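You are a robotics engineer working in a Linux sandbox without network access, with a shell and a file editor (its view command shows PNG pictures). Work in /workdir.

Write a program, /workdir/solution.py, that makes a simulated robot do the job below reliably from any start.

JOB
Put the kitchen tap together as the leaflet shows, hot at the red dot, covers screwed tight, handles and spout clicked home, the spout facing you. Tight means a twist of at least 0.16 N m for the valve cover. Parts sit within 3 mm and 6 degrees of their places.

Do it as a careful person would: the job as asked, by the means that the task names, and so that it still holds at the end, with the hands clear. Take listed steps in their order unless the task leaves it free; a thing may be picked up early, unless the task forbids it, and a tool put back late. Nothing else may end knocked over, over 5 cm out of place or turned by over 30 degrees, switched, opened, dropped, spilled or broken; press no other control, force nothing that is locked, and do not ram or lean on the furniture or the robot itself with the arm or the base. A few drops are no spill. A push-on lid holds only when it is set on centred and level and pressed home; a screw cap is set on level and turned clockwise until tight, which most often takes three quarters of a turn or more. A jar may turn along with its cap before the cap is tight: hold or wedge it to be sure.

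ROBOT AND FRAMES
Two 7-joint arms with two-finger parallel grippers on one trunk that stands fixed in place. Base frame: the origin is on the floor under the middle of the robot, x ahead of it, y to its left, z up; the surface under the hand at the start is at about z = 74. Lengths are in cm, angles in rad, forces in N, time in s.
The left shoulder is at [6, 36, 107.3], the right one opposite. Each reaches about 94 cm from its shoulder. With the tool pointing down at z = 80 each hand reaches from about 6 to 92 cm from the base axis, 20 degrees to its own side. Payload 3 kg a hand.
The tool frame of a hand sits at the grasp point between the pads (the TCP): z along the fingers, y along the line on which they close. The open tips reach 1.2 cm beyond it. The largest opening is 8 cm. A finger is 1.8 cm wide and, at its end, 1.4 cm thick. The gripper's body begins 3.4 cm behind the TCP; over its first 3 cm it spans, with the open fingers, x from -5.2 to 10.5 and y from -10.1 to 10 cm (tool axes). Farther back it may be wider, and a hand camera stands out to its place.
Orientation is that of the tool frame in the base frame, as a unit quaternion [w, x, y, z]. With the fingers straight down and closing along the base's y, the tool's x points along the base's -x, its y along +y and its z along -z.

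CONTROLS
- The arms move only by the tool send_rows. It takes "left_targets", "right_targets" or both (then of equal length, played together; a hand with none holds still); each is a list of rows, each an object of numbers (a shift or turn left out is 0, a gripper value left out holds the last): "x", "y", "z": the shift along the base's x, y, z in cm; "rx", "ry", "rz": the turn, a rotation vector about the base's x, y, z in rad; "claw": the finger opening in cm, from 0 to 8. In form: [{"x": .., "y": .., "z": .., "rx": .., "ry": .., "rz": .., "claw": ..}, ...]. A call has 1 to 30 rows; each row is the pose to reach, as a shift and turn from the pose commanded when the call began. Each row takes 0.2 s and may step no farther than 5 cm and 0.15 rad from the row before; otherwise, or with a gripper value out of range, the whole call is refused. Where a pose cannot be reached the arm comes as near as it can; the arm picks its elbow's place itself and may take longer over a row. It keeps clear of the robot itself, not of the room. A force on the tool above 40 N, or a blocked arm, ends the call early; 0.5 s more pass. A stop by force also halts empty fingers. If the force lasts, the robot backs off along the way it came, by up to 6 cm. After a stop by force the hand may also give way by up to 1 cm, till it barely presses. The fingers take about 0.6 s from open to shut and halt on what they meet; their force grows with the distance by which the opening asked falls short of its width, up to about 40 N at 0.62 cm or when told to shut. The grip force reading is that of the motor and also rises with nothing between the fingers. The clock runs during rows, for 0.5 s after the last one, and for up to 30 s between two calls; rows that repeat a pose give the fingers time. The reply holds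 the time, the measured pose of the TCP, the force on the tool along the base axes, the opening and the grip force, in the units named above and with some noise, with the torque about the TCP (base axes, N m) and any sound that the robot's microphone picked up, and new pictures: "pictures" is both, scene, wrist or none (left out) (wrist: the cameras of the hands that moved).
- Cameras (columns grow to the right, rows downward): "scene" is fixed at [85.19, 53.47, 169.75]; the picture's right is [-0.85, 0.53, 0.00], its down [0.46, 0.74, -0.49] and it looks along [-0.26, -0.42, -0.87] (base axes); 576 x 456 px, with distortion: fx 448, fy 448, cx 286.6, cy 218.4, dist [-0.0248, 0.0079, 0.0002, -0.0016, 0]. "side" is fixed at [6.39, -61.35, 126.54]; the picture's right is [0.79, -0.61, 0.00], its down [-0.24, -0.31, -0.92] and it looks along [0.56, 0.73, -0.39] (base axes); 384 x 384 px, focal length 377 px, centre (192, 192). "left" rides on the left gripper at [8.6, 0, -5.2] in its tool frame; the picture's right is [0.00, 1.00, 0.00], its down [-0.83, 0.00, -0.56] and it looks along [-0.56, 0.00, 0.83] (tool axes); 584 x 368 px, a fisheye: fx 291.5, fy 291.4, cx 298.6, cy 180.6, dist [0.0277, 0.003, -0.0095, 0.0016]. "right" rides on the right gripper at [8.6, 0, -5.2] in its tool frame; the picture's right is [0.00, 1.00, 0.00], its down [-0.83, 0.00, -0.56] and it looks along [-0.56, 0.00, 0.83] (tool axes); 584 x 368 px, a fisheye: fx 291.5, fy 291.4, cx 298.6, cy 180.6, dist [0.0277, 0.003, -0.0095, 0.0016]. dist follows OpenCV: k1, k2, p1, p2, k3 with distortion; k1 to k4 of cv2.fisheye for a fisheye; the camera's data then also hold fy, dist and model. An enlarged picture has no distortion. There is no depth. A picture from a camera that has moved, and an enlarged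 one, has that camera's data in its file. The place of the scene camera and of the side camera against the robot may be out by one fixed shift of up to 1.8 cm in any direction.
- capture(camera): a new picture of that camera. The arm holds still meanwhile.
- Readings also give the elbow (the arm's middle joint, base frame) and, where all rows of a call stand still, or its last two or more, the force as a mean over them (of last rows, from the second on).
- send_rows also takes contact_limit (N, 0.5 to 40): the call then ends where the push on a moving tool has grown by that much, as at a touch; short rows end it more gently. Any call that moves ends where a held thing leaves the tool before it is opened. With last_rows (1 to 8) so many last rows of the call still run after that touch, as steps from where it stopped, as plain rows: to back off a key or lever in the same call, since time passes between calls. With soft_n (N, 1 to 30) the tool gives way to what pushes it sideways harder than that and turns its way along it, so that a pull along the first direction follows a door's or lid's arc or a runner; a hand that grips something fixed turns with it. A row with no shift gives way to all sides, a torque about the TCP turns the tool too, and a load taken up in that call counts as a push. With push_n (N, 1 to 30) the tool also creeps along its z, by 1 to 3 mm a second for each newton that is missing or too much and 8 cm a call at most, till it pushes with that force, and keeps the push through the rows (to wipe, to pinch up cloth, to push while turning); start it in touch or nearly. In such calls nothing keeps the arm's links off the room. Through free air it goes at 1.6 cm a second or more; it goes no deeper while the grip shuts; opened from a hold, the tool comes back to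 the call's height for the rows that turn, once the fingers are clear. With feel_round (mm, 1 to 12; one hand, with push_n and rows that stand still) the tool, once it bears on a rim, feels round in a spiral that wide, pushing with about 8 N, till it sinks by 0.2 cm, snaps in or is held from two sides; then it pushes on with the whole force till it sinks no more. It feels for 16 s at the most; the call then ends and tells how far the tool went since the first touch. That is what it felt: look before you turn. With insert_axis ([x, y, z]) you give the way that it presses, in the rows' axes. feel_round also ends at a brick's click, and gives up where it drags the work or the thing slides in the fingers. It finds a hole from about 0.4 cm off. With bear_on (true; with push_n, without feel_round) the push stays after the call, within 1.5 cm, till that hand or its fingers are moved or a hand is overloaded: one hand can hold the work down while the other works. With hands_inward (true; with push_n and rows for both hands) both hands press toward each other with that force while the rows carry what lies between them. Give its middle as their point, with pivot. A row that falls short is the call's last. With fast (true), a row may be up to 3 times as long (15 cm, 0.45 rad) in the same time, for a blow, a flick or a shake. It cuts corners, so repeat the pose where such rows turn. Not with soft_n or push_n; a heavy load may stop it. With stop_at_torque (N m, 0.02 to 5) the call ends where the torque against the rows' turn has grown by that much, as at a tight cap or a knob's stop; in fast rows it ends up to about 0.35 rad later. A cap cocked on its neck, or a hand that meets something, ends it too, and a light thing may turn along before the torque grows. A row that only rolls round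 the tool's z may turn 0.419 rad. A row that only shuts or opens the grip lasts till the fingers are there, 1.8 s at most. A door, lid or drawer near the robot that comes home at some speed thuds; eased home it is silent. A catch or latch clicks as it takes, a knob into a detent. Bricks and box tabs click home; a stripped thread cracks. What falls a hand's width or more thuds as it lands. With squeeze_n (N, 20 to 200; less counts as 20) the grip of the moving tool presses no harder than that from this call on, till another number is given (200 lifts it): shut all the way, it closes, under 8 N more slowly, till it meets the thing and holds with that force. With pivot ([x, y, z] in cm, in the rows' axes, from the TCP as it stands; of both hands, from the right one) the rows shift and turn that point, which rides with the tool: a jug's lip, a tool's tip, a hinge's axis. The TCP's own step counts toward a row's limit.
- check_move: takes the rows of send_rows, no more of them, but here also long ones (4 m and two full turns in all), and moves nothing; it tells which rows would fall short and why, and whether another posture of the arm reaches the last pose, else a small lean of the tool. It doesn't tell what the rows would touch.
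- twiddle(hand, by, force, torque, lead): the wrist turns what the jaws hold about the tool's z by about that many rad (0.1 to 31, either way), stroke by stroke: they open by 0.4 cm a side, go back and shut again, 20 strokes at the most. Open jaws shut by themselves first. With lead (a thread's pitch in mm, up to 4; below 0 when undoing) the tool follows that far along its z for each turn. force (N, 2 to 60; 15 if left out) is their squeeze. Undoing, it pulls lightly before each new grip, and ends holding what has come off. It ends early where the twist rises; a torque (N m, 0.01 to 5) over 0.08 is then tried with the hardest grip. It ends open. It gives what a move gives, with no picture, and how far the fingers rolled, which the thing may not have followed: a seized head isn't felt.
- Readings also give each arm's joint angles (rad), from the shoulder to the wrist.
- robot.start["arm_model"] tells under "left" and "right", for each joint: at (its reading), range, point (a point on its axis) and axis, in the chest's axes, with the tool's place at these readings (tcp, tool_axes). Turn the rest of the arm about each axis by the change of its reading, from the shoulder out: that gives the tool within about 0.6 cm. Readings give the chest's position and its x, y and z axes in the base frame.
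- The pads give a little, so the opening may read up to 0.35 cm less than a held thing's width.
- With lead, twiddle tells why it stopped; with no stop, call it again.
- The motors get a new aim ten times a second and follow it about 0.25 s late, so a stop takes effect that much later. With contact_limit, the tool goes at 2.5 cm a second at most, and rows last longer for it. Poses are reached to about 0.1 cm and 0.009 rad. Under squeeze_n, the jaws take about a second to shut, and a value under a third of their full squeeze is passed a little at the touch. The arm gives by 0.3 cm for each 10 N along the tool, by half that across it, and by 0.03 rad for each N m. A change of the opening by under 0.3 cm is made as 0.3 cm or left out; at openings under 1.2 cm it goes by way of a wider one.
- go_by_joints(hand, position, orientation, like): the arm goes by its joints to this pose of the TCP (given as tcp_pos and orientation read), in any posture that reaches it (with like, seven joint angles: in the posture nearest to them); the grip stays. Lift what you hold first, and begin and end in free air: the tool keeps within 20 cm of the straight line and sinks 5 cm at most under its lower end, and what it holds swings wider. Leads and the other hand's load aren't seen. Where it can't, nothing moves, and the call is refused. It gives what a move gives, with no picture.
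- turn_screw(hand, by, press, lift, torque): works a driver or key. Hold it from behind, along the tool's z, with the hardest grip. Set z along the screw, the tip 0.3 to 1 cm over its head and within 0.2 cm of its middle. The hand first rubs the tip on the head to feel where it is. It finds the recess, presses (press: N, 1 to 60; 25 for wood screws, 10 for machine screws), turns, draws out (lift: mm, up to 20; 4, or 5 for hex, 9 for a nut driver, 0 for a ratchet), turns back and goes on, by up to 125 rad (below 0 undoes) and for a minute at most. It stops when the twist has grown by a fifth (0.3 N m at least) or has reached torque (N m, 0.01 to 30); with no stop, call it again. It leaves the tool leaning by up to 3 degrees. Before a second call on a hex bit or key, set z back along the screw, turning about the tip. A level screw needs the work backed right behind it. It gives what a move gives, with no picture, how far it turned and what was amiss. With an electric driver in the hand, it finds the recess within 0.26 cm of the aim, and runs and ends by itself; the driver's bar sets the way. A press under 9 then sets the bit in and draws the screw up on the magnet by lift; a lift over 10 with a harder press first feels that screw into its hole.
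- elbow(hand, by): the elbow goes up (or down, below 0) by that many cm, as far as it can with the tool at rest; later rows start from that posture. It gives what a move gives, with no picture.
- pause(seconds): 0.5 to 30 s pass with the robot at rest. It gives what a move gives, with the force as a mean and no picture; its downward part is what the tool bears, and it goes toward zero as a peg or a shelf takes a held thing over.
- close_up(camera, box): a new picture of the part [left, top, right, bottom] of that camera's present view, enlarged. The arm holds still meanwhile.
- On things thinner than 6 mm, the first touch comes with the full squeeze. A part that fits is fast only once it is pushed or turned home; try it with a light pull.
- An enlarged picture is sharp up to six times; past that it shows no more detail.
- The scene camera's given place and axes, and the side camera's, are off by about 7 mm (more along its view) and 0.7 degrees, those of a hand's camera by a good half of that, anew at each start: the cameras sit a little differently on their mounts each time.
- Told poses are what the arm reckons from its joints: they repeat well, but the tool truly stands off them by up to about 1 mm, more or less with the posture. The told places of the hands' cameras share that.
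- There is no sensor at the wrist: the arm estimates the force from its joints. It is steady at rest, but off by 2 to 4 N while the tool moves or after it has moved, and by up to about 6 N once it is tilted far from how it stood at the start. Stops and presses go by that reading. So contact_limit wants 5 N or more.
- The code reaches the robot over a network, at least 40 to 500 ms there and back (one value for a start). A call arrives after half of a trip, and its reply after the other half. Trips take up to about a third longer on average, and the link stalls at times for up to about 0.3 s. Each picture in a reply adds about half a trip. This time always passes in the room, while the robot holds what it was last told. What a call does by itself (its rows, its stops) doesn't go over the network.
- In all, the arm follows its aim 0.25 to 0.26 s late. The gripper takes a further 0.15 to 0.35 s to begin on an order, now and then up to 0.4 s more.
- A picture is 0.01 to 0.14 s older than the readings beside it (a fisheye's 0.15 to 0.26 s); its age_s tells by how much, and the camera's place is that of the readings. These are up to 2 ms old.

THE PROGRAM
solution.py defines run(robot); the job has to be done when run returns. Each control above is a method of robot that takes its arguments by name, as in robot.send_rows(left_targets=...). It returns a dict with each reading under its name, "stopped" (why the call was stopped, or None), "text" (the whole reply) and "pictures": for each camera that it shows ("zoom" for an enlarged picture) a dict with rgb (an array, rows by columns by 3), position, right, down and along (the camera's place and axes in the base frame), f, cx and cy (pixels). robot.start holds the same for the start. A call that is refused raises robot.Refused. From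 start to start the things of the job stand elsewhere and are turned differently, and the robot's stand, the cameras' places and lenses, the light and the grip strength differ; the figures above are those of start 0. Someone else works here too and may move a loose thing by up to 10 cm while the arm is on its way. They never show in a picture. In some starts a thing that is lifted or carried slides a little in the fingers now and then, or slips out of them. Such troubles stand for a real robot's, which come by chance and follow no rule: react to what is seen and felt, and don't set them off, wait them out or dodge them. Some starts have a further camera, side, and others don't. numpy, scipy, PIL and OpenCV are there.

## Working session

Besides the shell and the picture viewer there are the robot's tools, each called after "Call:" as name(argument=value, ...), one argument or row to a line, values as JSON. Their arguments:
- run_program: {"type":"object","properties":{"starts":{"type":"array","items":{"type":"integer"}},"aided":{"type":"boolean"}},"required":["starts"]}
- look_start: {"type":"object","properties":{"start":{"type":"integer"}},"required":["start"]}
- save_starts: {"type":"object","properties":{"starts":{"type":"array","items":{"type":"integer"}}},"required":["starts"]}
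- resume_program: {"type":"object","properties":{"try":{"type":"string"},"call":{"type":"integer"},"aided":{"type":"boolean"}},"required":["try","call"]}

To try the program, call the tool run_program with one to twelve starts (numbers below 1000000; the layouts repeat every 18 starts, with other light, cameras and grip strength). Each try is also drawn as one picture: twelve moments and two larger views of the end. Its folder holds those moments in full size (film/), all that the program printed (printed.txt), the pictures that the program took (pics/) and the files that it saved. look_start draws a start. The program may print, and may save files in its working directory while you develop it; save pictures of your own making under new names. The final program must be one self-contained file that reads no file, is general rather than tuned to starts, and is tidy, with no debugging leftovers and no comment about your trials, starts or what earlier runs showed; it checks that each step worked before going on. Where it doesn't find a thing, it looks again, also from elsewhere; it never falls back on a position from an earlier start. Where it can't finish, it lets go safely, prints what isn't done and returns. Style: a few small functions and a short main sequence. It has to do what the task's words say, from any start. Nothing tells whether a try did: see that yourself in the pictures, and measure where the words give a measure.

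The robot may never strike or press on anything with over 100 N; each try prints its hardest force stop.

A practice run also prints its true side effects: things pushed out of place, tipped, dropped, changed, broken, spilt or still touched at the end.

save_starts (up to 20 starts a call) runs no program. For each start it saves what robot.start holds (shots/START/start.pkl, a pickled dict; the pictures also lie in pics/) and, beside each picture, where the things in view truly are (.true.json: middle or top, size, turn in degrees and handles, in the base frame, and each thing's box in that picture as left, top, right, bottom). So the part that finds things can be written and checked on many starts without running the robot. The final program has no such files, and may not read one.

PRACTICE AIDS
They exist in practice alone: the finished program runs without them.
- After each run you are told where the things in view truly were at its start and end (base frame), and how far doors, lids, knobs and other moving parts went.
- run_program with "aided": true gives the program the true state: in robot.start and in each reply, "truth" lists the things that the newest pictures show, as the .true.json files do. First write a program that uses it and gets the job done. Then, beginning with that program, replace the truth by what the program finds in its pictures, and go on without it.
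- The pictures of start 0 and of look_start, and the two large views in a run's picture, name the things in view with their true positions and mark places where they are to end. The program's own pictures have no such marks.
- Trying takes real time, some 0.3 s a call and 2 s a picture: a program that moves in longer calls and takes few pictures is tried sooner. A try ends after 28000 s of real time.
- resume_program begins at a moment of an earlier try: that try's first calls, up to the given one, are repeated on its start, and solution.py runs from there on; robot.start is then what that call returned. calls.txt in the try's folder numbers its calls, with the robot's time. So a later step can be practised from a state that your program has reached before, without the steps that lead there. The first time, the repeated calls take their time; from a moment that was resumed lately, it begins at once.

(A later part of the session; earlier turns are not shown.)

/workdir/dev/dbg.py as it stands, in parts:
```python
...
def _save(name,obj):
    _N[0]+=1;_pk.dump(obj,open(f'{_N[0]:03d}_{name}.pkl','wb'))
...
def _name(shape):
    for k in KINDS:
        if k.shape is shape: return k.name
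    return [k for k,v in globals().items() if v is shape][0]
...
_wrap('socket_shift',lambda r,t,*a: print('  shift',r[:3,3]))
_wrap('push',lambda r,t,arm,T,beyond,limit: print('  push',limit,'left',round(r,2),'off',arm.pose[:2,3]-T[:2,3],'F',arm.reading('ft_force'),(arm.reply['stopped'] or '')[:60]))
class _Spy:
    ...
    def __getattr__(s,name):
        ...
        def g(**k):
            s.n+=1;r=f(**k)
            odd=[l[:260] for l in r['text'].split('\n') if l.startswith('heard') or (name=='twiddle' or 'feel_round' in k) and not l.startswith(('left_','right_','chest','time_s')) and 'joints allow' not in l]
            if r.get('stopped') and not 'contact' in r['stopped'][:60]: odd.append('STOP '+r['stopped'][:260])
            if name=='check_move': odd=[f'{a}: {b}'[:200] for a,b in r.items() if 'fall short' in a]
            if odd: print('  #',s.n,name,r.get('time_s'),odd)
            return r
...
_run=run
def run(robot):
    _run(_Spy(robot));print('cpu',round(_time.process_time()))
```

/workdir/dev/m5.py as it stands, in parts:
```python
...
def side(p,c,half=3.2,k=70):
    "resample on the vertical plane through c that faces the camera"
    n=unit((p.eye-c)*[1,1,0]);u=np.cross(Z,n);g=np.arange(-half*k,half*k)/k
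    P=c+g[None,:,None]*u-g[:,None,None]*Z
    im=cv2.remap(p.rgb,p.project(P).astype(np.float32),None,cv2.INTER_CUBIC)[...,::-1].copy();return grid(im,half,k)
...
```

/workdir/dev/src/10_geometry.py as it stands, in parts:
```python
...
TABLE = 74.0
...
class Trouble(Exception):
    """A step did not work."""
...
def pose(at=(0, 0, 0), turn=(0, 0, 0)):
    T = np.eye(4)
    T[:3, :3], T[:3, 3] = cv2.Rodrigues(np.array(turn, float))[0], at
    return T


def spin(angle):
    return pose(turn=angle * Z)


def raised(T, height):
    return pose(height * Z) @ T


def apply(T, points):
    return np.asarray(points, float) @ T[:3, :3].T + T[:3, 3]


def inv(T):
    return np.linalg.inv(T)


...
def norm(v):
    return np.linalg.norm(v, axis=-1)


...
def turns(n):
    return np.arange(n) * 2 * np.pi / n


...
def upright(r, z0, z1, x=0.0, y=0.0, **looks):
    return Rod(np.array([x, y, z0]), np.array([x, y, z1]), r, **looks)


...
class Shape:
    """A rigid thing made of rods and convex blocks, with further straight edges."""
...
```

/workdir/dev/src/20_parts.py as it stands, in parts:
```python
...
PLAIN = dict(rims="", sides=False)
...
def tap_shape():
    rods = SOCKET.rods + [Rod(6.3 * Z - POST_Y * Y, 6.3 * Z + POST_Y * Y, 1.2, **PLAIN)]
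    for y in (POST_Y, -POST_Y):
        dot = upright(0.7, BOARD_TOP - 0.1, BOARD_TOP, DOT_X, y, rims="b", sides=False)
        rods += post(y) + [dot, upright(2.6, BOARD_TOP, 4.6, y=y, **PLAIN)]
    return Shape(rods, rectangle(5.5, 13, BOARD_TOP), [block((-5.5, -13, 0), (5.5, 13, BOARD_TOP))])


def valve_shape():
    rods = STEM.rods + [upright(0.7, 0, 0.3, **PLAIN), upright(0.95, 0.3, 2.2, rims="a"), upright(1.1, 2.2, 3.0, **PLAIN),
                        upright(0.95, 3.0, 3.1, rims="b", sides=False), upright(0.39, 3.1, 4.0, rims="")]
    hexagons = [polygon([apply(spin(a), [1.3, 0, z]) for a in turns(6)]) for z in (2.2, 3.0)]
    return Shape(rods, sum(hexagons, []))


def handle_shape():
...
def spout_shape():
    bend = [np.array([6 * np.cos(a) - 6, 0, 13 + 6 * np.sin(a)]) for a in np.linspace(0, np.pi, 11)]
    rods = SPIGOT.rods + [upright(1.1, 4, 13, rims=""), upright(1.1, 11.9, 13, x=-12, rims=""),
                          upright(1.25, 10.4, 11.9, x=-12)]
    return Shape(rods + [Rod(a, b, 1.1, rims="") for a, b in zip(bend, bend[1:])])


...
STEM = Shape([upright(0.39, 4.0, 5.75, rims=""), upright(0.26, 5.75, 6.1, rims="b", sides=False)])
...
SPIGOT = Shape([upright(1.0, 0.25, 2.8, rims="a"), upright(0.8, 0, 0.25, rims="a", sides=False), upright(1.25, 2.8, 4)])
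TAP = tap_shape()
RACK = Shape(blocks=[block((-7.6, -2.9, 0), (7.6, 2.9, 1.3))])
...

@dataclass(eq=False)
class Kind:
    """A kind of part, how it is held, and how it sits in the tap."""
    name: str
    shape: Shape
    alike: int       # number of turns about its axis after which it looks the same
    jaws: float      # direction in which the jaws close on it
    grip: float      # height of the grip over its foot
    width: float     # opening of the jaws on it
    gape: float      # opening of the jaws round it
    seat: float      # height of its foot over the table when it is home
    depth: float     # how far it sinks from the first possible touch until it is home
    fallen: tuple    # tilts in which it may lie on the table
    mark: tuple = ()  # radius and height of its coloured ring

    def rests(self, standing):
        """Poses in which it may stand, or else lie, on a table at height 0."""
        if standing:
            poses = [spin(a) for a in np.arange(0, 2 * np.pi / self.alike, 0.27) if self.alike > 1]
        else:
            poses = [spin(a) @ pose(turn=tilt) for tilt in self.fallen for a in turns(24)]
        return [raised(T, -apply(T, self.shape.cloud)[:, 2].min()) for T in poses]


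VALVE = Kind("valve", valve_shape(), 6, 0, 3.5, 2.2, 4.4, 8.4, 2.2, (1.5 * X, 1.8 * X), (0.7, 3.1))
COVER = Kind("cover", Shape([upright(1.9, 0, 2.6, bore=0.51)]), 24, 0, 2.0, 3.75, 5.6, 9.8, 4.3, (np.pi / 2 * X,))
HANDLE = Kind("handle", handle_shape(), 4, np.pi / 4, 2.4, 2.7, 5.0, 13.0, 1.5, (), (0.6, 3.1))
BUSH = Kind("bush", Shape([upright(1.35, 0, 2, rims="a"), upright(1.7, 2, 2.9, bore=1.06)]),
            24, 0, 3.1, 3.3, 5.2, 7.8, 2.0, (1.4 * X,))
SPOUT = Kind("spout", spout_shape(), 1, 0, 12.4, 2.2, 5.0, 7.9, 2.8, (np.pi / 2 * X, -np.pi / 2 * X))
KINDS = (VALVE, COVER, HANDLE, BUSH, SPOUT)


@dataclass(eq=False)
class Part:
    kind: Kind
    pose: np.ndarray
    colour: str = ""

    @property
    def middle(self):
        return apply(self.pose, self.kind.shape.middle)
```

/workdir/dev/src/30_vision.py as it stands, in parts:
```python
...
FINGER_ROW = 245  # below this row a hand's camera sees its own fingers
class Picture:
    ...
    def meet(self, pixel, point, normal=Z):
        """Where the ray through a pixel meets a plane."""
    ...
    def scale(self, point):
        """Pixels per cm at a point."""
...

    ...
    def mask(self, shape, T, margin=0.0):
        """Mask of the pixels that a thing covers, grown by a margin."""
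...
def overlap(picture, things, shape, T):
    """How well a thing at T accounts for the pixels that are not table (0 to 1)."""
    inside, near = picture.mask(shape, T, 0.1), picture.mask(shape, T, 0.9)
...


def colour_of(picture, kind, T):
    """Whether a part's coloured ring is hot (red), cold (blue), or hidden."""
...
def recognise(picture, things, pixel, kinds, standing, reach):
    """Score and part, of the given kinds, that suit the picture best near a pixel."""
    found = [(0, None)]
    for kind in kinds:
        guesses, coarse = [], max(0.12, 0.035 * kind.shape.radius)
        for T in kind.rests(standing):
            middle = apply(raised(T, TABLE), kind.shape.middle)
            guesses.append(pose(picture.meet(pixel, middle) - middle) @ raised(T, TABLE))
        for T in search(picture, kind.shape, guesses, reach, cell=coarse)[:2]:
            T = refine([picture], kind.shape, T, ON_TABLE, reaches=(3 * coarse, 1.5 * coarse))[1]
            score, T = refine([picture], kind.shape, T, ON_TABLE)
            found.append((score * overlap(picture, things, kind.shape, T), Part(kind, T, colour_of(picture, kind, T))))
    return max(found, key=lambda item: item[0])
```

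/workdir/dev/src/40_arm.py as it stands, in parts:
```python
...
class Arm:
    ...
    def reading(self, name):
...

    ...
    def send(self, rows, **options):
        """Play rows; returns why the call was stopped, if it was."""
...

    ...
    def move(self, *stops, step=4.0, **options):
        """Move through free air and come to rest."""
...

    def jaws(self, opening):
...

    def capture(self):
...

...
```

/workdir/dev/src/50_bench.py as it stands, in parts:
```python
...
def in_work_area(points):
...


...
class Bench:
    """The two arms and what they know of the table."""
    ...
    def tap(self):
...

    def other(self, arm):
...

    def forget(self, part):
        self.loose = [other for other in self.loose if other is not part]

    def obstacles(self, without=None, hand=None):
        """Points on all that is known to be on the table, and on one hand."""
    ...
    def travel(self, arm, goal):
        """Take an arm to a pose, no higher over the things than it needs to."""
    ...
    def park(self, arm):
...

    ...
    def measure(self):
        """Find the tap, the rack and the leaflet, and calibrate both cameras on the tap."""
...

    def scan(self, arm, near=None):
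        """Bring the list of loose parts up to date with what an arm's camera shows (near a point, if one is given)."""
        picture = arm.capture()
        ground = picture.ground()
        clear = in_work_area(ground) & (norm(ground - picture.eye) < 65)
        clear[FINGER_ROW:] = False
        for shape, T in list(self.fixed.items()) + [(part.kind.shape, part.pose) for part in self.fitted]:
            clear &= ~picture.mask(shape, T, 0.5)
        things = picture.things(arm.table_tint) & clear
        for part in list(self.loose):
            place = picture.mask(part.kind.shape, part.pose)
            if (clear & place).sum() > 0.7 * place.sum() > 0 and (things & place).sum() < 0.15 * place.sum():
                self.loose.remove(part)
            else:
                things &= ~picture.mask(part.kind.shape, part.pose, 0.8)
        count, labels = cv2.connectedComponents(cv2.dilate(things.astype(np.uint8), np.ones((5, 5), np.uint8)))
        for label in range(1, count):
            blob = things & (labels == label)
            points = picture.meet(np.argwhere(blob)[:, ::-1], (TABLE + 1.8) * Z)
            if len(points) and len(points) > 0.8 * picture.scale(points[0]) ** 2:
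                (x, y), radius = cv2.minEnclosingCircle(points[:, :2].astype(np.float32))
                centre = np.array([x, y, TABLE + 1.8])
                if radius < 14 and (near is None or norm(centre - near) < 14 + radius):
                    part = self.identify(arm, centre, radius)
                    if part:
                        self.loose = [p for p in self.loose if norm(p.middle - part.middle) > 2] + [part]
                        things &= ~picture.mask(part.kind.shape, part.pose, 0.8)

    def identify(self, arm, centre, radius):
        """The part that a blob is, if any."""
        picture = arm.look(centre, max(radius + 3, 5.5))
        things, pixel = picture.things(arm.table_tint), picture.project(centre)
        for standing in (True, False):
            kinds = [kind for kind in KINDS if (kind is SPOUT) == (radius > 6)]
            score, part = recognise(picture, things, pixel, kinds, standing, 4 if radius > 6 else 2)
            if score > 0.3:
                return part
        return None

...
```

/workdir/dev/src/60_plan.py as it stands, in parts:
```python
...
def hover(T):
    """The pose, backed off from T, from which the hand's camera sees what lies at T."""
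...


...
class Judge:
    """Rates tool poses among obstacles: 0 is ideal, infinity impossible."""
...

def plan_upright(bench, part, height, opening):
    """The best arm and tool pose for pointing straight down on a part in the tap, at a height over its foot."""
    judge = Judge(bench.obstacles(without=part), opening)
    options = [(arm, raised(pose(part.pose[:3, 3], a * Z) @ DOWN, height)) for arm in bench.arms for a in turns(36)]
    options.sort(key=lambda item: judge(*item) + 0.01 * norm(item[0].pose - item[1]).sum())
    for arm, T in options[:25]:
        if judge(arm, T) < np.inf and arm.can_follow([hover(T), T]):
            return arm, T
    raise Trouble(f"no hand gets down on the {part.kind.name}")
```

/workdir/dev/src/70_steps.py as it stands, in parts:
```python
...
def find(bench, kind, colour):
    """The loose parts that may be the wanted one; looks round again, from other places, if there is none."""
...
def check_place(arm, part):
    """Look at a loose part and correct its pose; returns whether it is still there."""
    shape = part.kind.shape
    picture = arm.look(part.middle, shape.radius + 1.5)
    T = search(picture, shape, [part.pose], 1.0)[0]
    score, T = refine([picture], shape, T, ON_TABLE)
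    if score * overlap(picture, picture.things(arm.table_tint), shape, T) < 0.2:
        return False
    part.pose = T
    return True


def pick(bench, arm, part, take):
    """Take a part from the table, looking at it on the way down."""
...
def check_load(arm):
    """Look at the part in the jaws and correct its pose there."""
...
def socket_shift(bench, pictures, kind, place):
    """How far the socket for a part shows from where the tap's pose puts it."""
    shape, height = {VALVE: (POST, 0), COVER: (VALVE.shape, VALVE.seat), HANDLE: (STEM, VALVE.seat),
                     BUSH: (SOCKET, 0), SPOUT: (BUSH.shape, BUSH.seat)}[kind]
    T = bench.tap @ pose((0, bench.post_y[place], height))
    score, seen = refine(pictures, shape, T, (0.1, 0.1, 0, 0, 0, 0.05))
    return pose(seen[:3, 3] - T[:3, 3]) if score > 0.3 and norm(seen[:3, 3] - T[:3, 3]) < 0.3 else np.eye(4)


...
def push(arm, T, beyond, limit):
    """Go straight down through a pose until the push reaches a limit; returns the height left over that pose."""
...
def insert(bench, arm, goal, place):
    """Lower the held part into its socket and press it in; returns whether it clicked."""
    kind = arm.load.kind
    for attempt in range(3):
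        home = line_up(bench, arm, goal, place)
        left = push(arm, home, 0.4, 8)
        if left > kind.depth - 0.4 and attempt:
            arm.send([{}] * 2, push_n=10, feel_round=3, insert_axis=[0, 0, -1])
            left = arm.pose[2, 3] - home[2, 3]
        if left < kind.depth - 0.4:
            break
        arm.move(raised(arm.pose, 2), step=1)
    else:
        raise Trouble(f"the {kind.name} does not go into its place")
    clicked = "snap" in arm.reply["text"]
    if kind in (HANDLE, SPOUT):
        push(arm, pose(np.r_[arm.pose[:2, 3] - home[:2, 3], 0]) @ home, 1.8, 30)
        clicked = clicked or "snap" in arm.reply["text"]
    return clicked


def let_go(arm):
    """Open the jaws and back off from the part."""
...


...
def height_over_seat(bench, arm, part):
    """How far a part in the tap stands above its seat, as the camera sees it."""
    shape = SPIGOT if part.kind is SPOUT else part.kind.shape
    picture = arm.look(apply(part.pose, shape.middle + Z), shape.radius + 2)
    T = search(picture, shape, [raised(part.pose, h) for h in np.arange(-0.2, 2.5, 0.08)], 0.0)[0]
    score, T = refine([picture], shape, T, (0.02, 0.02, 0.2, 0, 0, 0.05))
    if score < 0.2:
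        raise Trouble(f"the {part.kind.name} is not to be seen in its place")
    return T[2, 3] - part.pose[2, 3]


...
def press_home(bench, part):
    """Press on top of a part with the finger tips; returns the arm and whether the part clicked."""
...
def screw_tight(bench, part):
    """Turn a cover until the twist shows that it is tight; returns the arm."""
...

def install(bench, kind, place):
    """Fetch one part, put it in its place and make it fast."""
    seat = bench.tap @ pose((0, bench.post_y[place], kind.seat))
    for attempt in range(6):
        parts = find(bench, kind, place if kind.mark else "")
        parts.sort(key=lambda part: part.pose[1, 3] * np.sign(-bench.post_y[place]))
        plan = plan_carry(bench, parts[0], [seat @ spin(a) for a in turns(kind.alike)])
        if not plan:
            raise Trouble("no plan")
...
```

```bash
cd /workdir/dev/src; python3 - <<'E'
s=open('20_parts.py').read()
a=s.index('@dataclass(eq=False)\nclass Kind');b=s.index('@dataclass(eq=False)\nclass Part')
s=s[:a]+'''@dataclass(eq=False)
class Kind:
    """A kind of part, how it is held, and how it sits in the tap."""
    name: str
    shape: Shape
    alike: int            # in how many turns about its axis it looks the same
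    grip: float           # height of the grip over its foot
    width: float          # opening of the jaws on it
    gape: float           # opening of the jaws round it
    seat: float           # height of its foot over the table when it is home
    depth: float          # how far it sinks from the first possible touch until it is home
    fallen: tuple         # tilts in which it may lie on the table
    jaws: float = 0.0     # direction in which the jaws close on it
    mark: tuple = ()      # radius and height of its coloured ring
    clarity: float = 0.9  # how much of its outline shows in a picture

    def rests(self, standing):
        """Poses in which it may stand, or else lie, on the table."""
        if standing:
            poses = [spin(a) for a in np.arange(0, 2 * np.pi / self.alike, 0.27) if self.alike > 1]
        else:
            poses = [spin(a) @ pose(turn=tilt) for tilt in self.fallen for a in turns(24)]
        return [raised(T, TABLE - apply(T, self.shape.cloud)[:, 2].min()) for T in poses]


VALVE = Kind("valve", valve_shape(), alike=6, grip=3.5, width=2.2, gape=4.4, seat=8.4, depth=2.2,
             fallen=(1.5 * X, 1.8 * X), mark=(0.7, 3.1))
COVER = Kind("cover", Shape([upright(1.9, 0, 2.6, bore=0.51)]), alike=24, grip=2.0, width=3.75, gape=5.6, seat=9.8,
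             depth=4.3, fallen=(np.pi / 2 * X,))
HANDLE = Kind("handle", handle_shape(), alike=4, grip=2.4, width=2.7, gape=5.0, seat=13.0, depth=1.5,
              fallen=(), jaws=np.pi / 4, mark=(0.6, 3.1), clarity=0.55)
BUSH = Kind("bush", Shape([upright(1.35, 0, 2, rims="a"), upright(1.7, 2, 2.9, bore=1.06)]), alike=24, grip=3.1,
            width=3.3, gape=5.2, seat=7.8, depth=2.0, fallen=(1.4 * X,))
SPOUT = Kind("spout", spout_shape(), alike=1, grip=12.4, width=2.2, gape=5.0, seat=7.9, depth=2.8,
             fallen=(np.pi / 2 * X, -np.pi / 2 * X), clarity=0.5)
KINDS = (VALVE, COVER, HANDLE, BUSH, SPOUT)


'''+s[b:]
s=s.replace('''        return apply(self.pose, self.kind.shape.middle)
''','''        return apply(self.pose, self.kind.shape.middle)

    @property
    def cloud(self):
        return apply(self.pose, self.kind.shape.cloud)

    def overlaps(self, other):
        return norm(self.cloud[:, None] - other.cloud).min() < 0.6 and norm(self.cloud - other.middle).min() < 1.5
''')
s=s.replace('''    rods = STEM.rods + [upright(0.7, 0, 0.3, **PLAIN), upright(0.95, 0.3, 2.2, rims="a"), upright(1.1, 2.2, 3.0, **PLAIN),
                        upright(0.95, 3.0, 3.1, rims="b", sides=False), upright(0.39, 3.1, 4.0, rims="")]
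''','''    rods = [upright(0.7, 0, 0.3, **PLAIN), upright(0.95, 0.3, 2.2, **body), upright(1.1, 2.2, 3.0, **PLAIN),
            upright(0.95, 3.0, 3.1, rims="b", sides=False), upright(0.39, 3.1, 4.0, rims=""), *STEM.rods]
''').replace("def valve_shape():","def valve_shape(**body):").replace('Kind("valve", valve_shape(),','Kind("valve", valve_shape(rims="a"),')
s=s.replace('''TAP = tap_shape()''','''VALVE_HEAD = valve_shape(**PLAIN)
FLANGE = Shape([upright(1.7, 2, 2.9, bore=1.06, rims="b")])
COLLAR = Shape([upright(1.25, 2.8, 4), upright(1.1, 4, 6, rims="")])
TAP = tap_shape()''')
open('20_parts.py','w').write(s)

s=open('30_vision.py').read()
s=s.replace('''            middle = apply(raised(T, TABLE), kind.shape.middle)
            guesses.append(pose(picture.meet(pixel, middle) - middle) @ raised(T, TABLE))''','''            middle = apply(T, kind.shape.middle)
            guesses.append(pose(picture.meet(pixel, middle) - middle) @ T)''')
s=s.replace('''            found.append((score * overlap(picture, things, kind.shape, T), Part(kind, T, colour_of(picture, kind, T))))''','''            score *= overlap(picture, things, kind.shape, T) / kind.clarity
            found.append((score, Part(kind, T, colour_of(picture, kind, T))))''')
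open('30_vision.py','w').write(s)

s=open('50_bench.py').read()
a=s.index('    def scan(');b=s.index('    def identify(')
s=s[:a]+'''    def scan(self, arm, near=None):
        """Bring the list of loose parts up to date with what an arm's camera shows (near a point, if one is given)."""
        picture = arm.capture()
        ground = picture.ground()
        in_view = in_work_area(ground) & (norm(ground - picture.eye) < 70)
        in_view[FINGER_ROW:] = in_view[:2] = False
        clear = in_view.copy()
        for shape, T in list(self.fixed.items()) + [(part.kind.shape, part.pose) for part in self.fitted]:
            clear &= ~picture.mask(shape, T, 0.5)
        things = picture.things(arm.table_tint) & clear
        for part in self.loose:
            place = picture.mask(part.kind.shape, part.pose)
            if (clear & place).sum() > 0.7 * place.sum() > 0 and (things & place).sum() < 0.15 * place.sum():
                self.forget(part)
            else:
                things &= ~picture.mask(part.kind.shape, part.pose, 0.8)
        count, labels = cv2.connectedComponents(cv2.dilate(things.astype(np.uint8), np.ones((5, 5), np.uint8)))
        for label in sorted(range(1, count), key=lambda label: -(labels == label).sum()):
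            points = picture.meet(np.argwhere(things & (labels == label))[:, ::-1], (TABLE + 1.8) * Z)
            if len(points) and len(points) > picture.scale(points[0]) ** 2 and in_view[labels == label].mean() > 0.97:
                (x, y), radius = cv2.minEnclosingCircle(points[:, :2].astype(np.float32))
                centre = np.array([x, y, TABLE + 1.8])
                if radius < 14 and (near is None or norm(centre - near) < 14 + radius):
                    part = self.identify(arm, centre, radius)
                    if part:
                        self.loose = [other for other in self.loose if not part.overlaps(other)] + [part]
                        things &= ~picture.mask(part.kind.shape, part.pose, 0.8)

'''+s[b:]
s=s.replace("            if score > 0.3:\n                return part","            if score > 0.55:\n                return part")
s=s.replace('''    def forget(''','''    def seat(self, kind, place):
        return self.tap @ pose((0, self.post_y[place], kind.seat))

    def forget(''')
open('50_bench.py','w').write(s)

s=open('60_plan.py').read()
s=s.replace('''def plan_upright(''','''def free_places(bench, part):
    """Poses for a part at roomy places of the table that both arms reach."""
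    cloud, kind = bench.obstacles(without=part)[:, :2], part.kind
    spots = sorted(np.array(list(product(range(40, 66, 3), range(-30, 31, 3)))),
                   key=lambda spot: 0.05 * norm(spot - part.middle[:2]) - min(norm(cloud - spot).min(), kind.shape.radius + 9))
    rests = kind.rests(standing=False) if kind is SPOUT else [raised(spin(a), TABLE) for a in turns(12)]
    return [pose(np.r_[spots[0] - apply(T, kind.shape.middle)[:2], 0]) @ T for T in rests]


def plan_upright(''')
open('60_plan.py','w').write(s)

s=open('70_steps.py').read()
s=s.replace("if score * overlap(picture, picture.things(arm.table_tint), shape, T) < 0.2:","if score * overlap(picture, picture.things(arm.table_tint), shape, T) < 0.35 * part.kind.clarity:")
s=s.replace("COVER: (VALVE.shape, VALVE.seat)","COVER: (VALVE_HEAD, VALVE.seat)").replace("SPOUT: (BUSH.shape, BUSH.seat)","SPOUT: (FLANGE, BUSH.seat)")
s=s.replace('''        if left > kind.depth - 0.4 and attempt:
            arm.send([{}] * 2, push_n=10, feel_round=3, insert_axis=[0, 0, -1])
            left = arm.pose[2, 3] - home[2, 3]
''','''        if left > kind.depth - 0.45:
            arm.send([{}] * 2, push_n=12, feel_round=2 + attempt, insert_axis=[0, 0, -1])
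            left = arm.pose[2, 3] - home[2, 3]
''').replace("        if left < kind.depth - 0.4:","        if left < kind.depth - 0.45:")
s=s.replace("    shape = SPIGOT if part.kind is SPOUT else part.kind.shape\n","    shape = {VALVE: VALVE_HEAD, BUSH: FLANGE, SPOUT: COLLAR}.get(part.kind, part.kind.shape)\n")
a=s.index('def install(')
s=s[:a]+'''# ---------------------------------------------------------------- the job

def set_down(bench, arm, goal):
    """Put the held part on the table."""
    part = arm.load
    bench.travel(arm, hover(goal @ inv(part.pose)))
    if part.kind is not SPOUT:
        check_load(arm)
    T = goal @ inv(part.pose)
    arm.move(raised(T, 1.5), step=1)
    push(arm, T, 0.5, 6)
    bench.loose.append(Part(part.kind, goal, part.colour))
    let_go(arm)


def move_aside(bench, part):
    """Stand a part at a roomy place, from which it can be taken in any way."""
    plan = plan_carry(bench, part, free_places(bench, part))
    if not plan:
        bench.forget(part)
        raise Trouble(f"no hand can take the {part.kind.name} where it is")
    arm, take, goal = plan
    pick(bench, arm, part, take)
    set_down(bench, arm, goal)


def plan_fetch(bench, part, place):
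    return plan_carry(bench, part, [bench.seat(part.kind, place) @ spin(a) for a in turns(part.kind.alike)])


def choose(bench, kind, place):
    """The loose part for a place: the one of its colour, or the one most to its side."""
    return max(find(bench, kind, place if kind.mark else ""), key=lambda part: part.middle[1] * bench.post_y[place])


def fetch(bench, kind, place):
    """Bring a part from the table into its place; returns it, the arm, and whether it clicked."""
    for _ in range(2):
        part = choose(bench, kind, place)
        plan = plan_fetch(bench, part, place)
        if plan:
            break
        move_aside(bench, part)
    else:
        raise Trouble(f"no way is found to bring the {kind.name} to its place")
    arm, take, goal = plan
    pick(bench, arm, part, take)
    clicked = insert(bench, arm, goal, place)
    bench.fitted.append(Part(kind, goal))
    let_go(arm)
    return bench.fitted[-1], arm, clicked


def make_fast(bench, part, arm, clicked):
    """Screw or press a part home, and check that it is."""
    kind = part.kind
    for attempt in range(3):
        if kind is COVER:
            arm = screw_tight(bench, part)
        elif kind is SPOUT:
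            arm = bench.other(arm)
        elif attempt or kind is BUSH or kind is HANDLE and not clicked:
            arm, heard = press_home(bench, part)
            clicked = clicked or heard
        height = height_over_seat(bench, arm, part)
        print("   height", kind.name, round(height, 2), clicked, arm.reply["time_s"])
        if abs(height) < 0.2 and (clicked or kind not in (HANDLE, SPOUT)):
            return
    raise Trouble(f"the {kind.name} does not go home")


def recover(bench):
    """Put down what is still held, and get the hands clear."""
    for arm in bench.arms:
        if arm.load and arm.reading("opening") > 1:
            arm.move(raised(arm.pose, 4), step=1)
            judge, load = Judge(bench.obstacles(), arm.load.kind.gape), arm.load
            goals = free_places(bench, Part(load.kind, arm.pose @ load.pose))
            set_down(bench, arm, min(goals, key=lambda T: judge(arm, T @ inv(load.pose))))
        elif arm.pose[2, 3] < TABLE + 26:
            arm.load = None
            arm.jaws(max(arm.reading("opening"), 5.6))
            arm.move(raised(arm.pose, 7), step=2)
            bench.scan(arm)


def install(bench, kind, place):
    """One step of the leaflet, tried again after a mishap."""
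    for _ in range(6):
        try:
            fetched = fetch(bench, kind, place)
        except Trouble as trouble:
            print(f"Trying again: {trouble}.")
            recover(bench)
        else:
            return make_fast(bench, *fetched)
    raise Trouble(f"the {kind.name} could not be brought to its place")


STEPS = [(VALVE, "hot"), (VALVE, "cold"), (COVER, "hot"), (COVER, "cold"), (HANDLE, "hot"), (HANDLE, "cold"),
         (BUSH, "middle"), (SPOUT, "middle")]


def run(robot):
    bench, to_do = Bench(robot), list(STEPS)
    try:
        bench.measure()
        bench.survey()
        while to_do:
            install(bench, *to_do[0])
            to_do.pop(0)
        print("The tap is together.")
    except Trouble as trouble:
        print(f"Stopped: {trouble}. Not done:", ", ".join(f"{place} {kind.name}" for kind, place in to_do))
    for arm in bench.arms:
        bench.park(arm)
'''
open('70_steps.py','w').write(s)
E
cd ..; python3 - <<'E'
s=open('dbg.py').read()
s=s.replace("if r.get('stopped') and not 'contact' in r['stopped'][:60]: odd.append('STOP '+r['stopped'][:260])","if r.get('stopped') and 'changed by as much as was asked' not in r['stopped'] and name!='twiddle': odd.append('STOP '+r['stopped'][:260])")
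s=s.replace(",(arm.reply['stopped'] or '')[:60]))",",(arm.reply['stopped'] or '')[:17]))")
s=s.replace("    _run(_Spy(robot));print('cpu',round(_time.process_time()))","""    import builtins,io
    log=open('log.txt','w');real=builtins.print
    def tee(*a,**k):
        real(*a,file=log,flush=True)
        if str(a[0]).startswith(('Trying','Stopped','The tap')): real(*a)
    globals()['print']=tee
    _run(_Spy(robot));print('cpu',round(_time.process_time()))""")
s+='''_plan=plan_carry
def plan_carry(b,part,goals):
    r=_plan(b,part,goals)
    if not r: _save('noplan',dict(fixed={_name(k):v for k,v in b.fixed.items()},loose=[(p.kind.name,p.pose,p.colour) for p in b.loose],fitted=[(p.kind.name,p.pose) for p in b.fitted],part=(part.kind.name,part.pose),goals=goals))
    return r
_survey=Bench.survey
def survey(b,number=0):
    print('SURVEY',number);_survey(b,number)
    _save('state',dict(fixed={_name(k):v for k,v in b.fixed.items()},loose=[(p.kind.name,p.pose,p.colour) for p in b.loose]))
    print('  loose',[(p.kind.name,p.colour,*np.round(p.middle[:2],1).tolist()) for p in b.loose])
Bench.survey=survey
'''
open('dbg.py','w').write(s)
E
python3 build.py dbg.py
```

```text
(no output)
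```

Call:
run_program(
  starts=[0,1,2],
)

```text
start 0: the program ran to its end; ended at 694 s after 289 calls; force stops 0; side effects: none; picture: runs/014_start0/film.png
truly, at the start (base frame, cm): hot tap valve middle [79.9, 9.4, 77.0], turned 50.0 degrees; cold tap valve middle [52.1, 29.0, 77.0], turned -117.0 degrees; spout bush middle [57.3, 22.6, 75.4], turned -11.0 degrees; valve cover middle [71.6, 47.5, 75.3], turned -61.0 degrees; hot tap handle middle [45.9, 3.0, 75.6], turned 135.0 degrees; valve cover middle [54.7, 43.4, 75.3], turned -149.0 degrees; cold tap handle middle [50.8, -12.5, 75.6], turned -40.0 degrees; tap spout middle [69.8, -16.6, 75.2], turned -122.0 degrees
truly, at the end (base frame, cm): hot tap valve middle [64.6, 21.5, 85.5], turned 30.0 degrees; cold tap valve middle [64.5, 6.5, 85.5], turned -151.0 degrees; spout bush middle [64.6, 14.0, 83.3], turned -57.0 degrees; valve cover middle [64.5, 6.5, 85.1], turned -107.0 degrees; hot tap handle middle [64.6, 21.5, 88.6], turned 179.0 degrees; valve cover middle [64.5, 21.5, 85.1], turned -178.0 degrees; cold tap handle middle [64.5, 6.5, 88.6], turned 0.0 degrees; tap spout middle [58.5, 14.0, 91.9], turned -90.0 degrees
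The tap is together.

start 1: the program ran to its end; ended at 419 s after 185 calls; force stops 0; side effects: none; picture: runs/014_start1/film.png
truly, at the start (base frame, cm): hot tap valve middle [73.8, 22.3, 77.0], turned -110.0 degrees; cold tap valve middle [51.4, 28.0, 77.0], turned -1.0 degrees; spout bush middle [81.5, 7.4, 75.4], turned 56.0 degrees; valve cover middle [84.8, 21.4, 75.3], turned -34.0 degrees; hot tap handle middle [54.6, -28.9, 75.6], turned 47.0 degrees; valve cover middle [69.1, 27.9, 75.3], turned -12.0 degrees; cold tap handle middle [53.0, -41.9, 75.6], turned 65.0 degrees; tap spout middle [75.2, -31.8, 75.2], turned -126.0 degrees
truly, at the end (base frame, cm): hot tap valve middle [69.5, 1.5, 85.5], turned -150.0 degrees; cold tap valve middle [69.5, -13.4, 85.5], turned 33.0 degrees; spout bush middle [81.5, 7.4, 75.4], turned 56.0 degrees; valve cover middle [69.5, -13.5, 85.6], turned -63.0 degrees; hot tap handle middle [54.6, -28.9, 75.6], turned 47.0 degrees; valve cover middle [69.5, 1.5, 85.1], turned -41.0 degrees; cold tap handle middle [53.0, -41.9, 75.6], turned 65.0 degrees; tap spout middle [75.2, -31.8, 75.2], turned -126.0 degrees
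Stopped: no hand gets down on the cover. Not done: cold cover, hot handle, cold handle, middle bush, middle spout

start 2: the program ran to its end; ended at 1154 s after 606 calls; force stops 0; side effects: none; picture: runs/014_start2/film.png
truly, at the start (base frame, cm): hot tap valve middle [64.7, 27.8, 77.0], turned 25.0 degrees; cold tap valve middle [78.5, 32.6, 77.0], turned 9.0 degrees; spout bush middle [53.2, -3.2, 75.4], turned -38.0 degrees; valve cover middle [70.9, 29.8, 75.3], turned -96.0 degrees; hot tap handle middle [51.0, -13.8, 75.6], turned 95.0 degrees; valve cover middle [57.6, 38.2, 75.3], turned 79.0 degrees; cold tap handle middle [46.8, -24.9, 75.6], turned 66.0 degrees; tap spout middle [72.8, -31.3, 75.2], turned -125.0 degrees; tap leaflet middle [89.3, 5.1, 87.3], turned -94.0 degrees
truly, at the end (base frame, cm): hot tap valve middle [61.1, 14.4, 75.2], turned 108.0 degrees; cold tap valve middle [78.5, 32.6, 77.0], turned 9.0 degrees; spout bush middle [53.2, -3.2, 75.4], turned -38.0 degrees; valve cover middle [70.9, 29.8, 75.3], turned -96.0 degrees; hot tap handle middle [51.0, -13.8, 75.6], turned 95.0 degrees; valve cover middle [57.6, 38.2, 75.3], turned 79.0 degrees; cold tap handle middle [46.8, -24.9, 75.6], turned 66.0 degrees; tap spout middle [72.8, -31.3, 75.2], turned -125.0 degrees
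Trying again: the left arm did not get there (stopped in row 6 (left hand): the held thing left the tool; the commanded pose is now the measured one).
Trying again: no valve is to be seen.
Trying again: no valve is to be seen.
Trying again: no valve is to be seen.
Trying again: no valve is to be seen.
Trying again: no valve is to be seen.
Stopped: the valve could not be brought to its place. Not done: hot valve, cold valve, hot cover, cold cover, hot handle, cold handle, middle bush, middle spout
```

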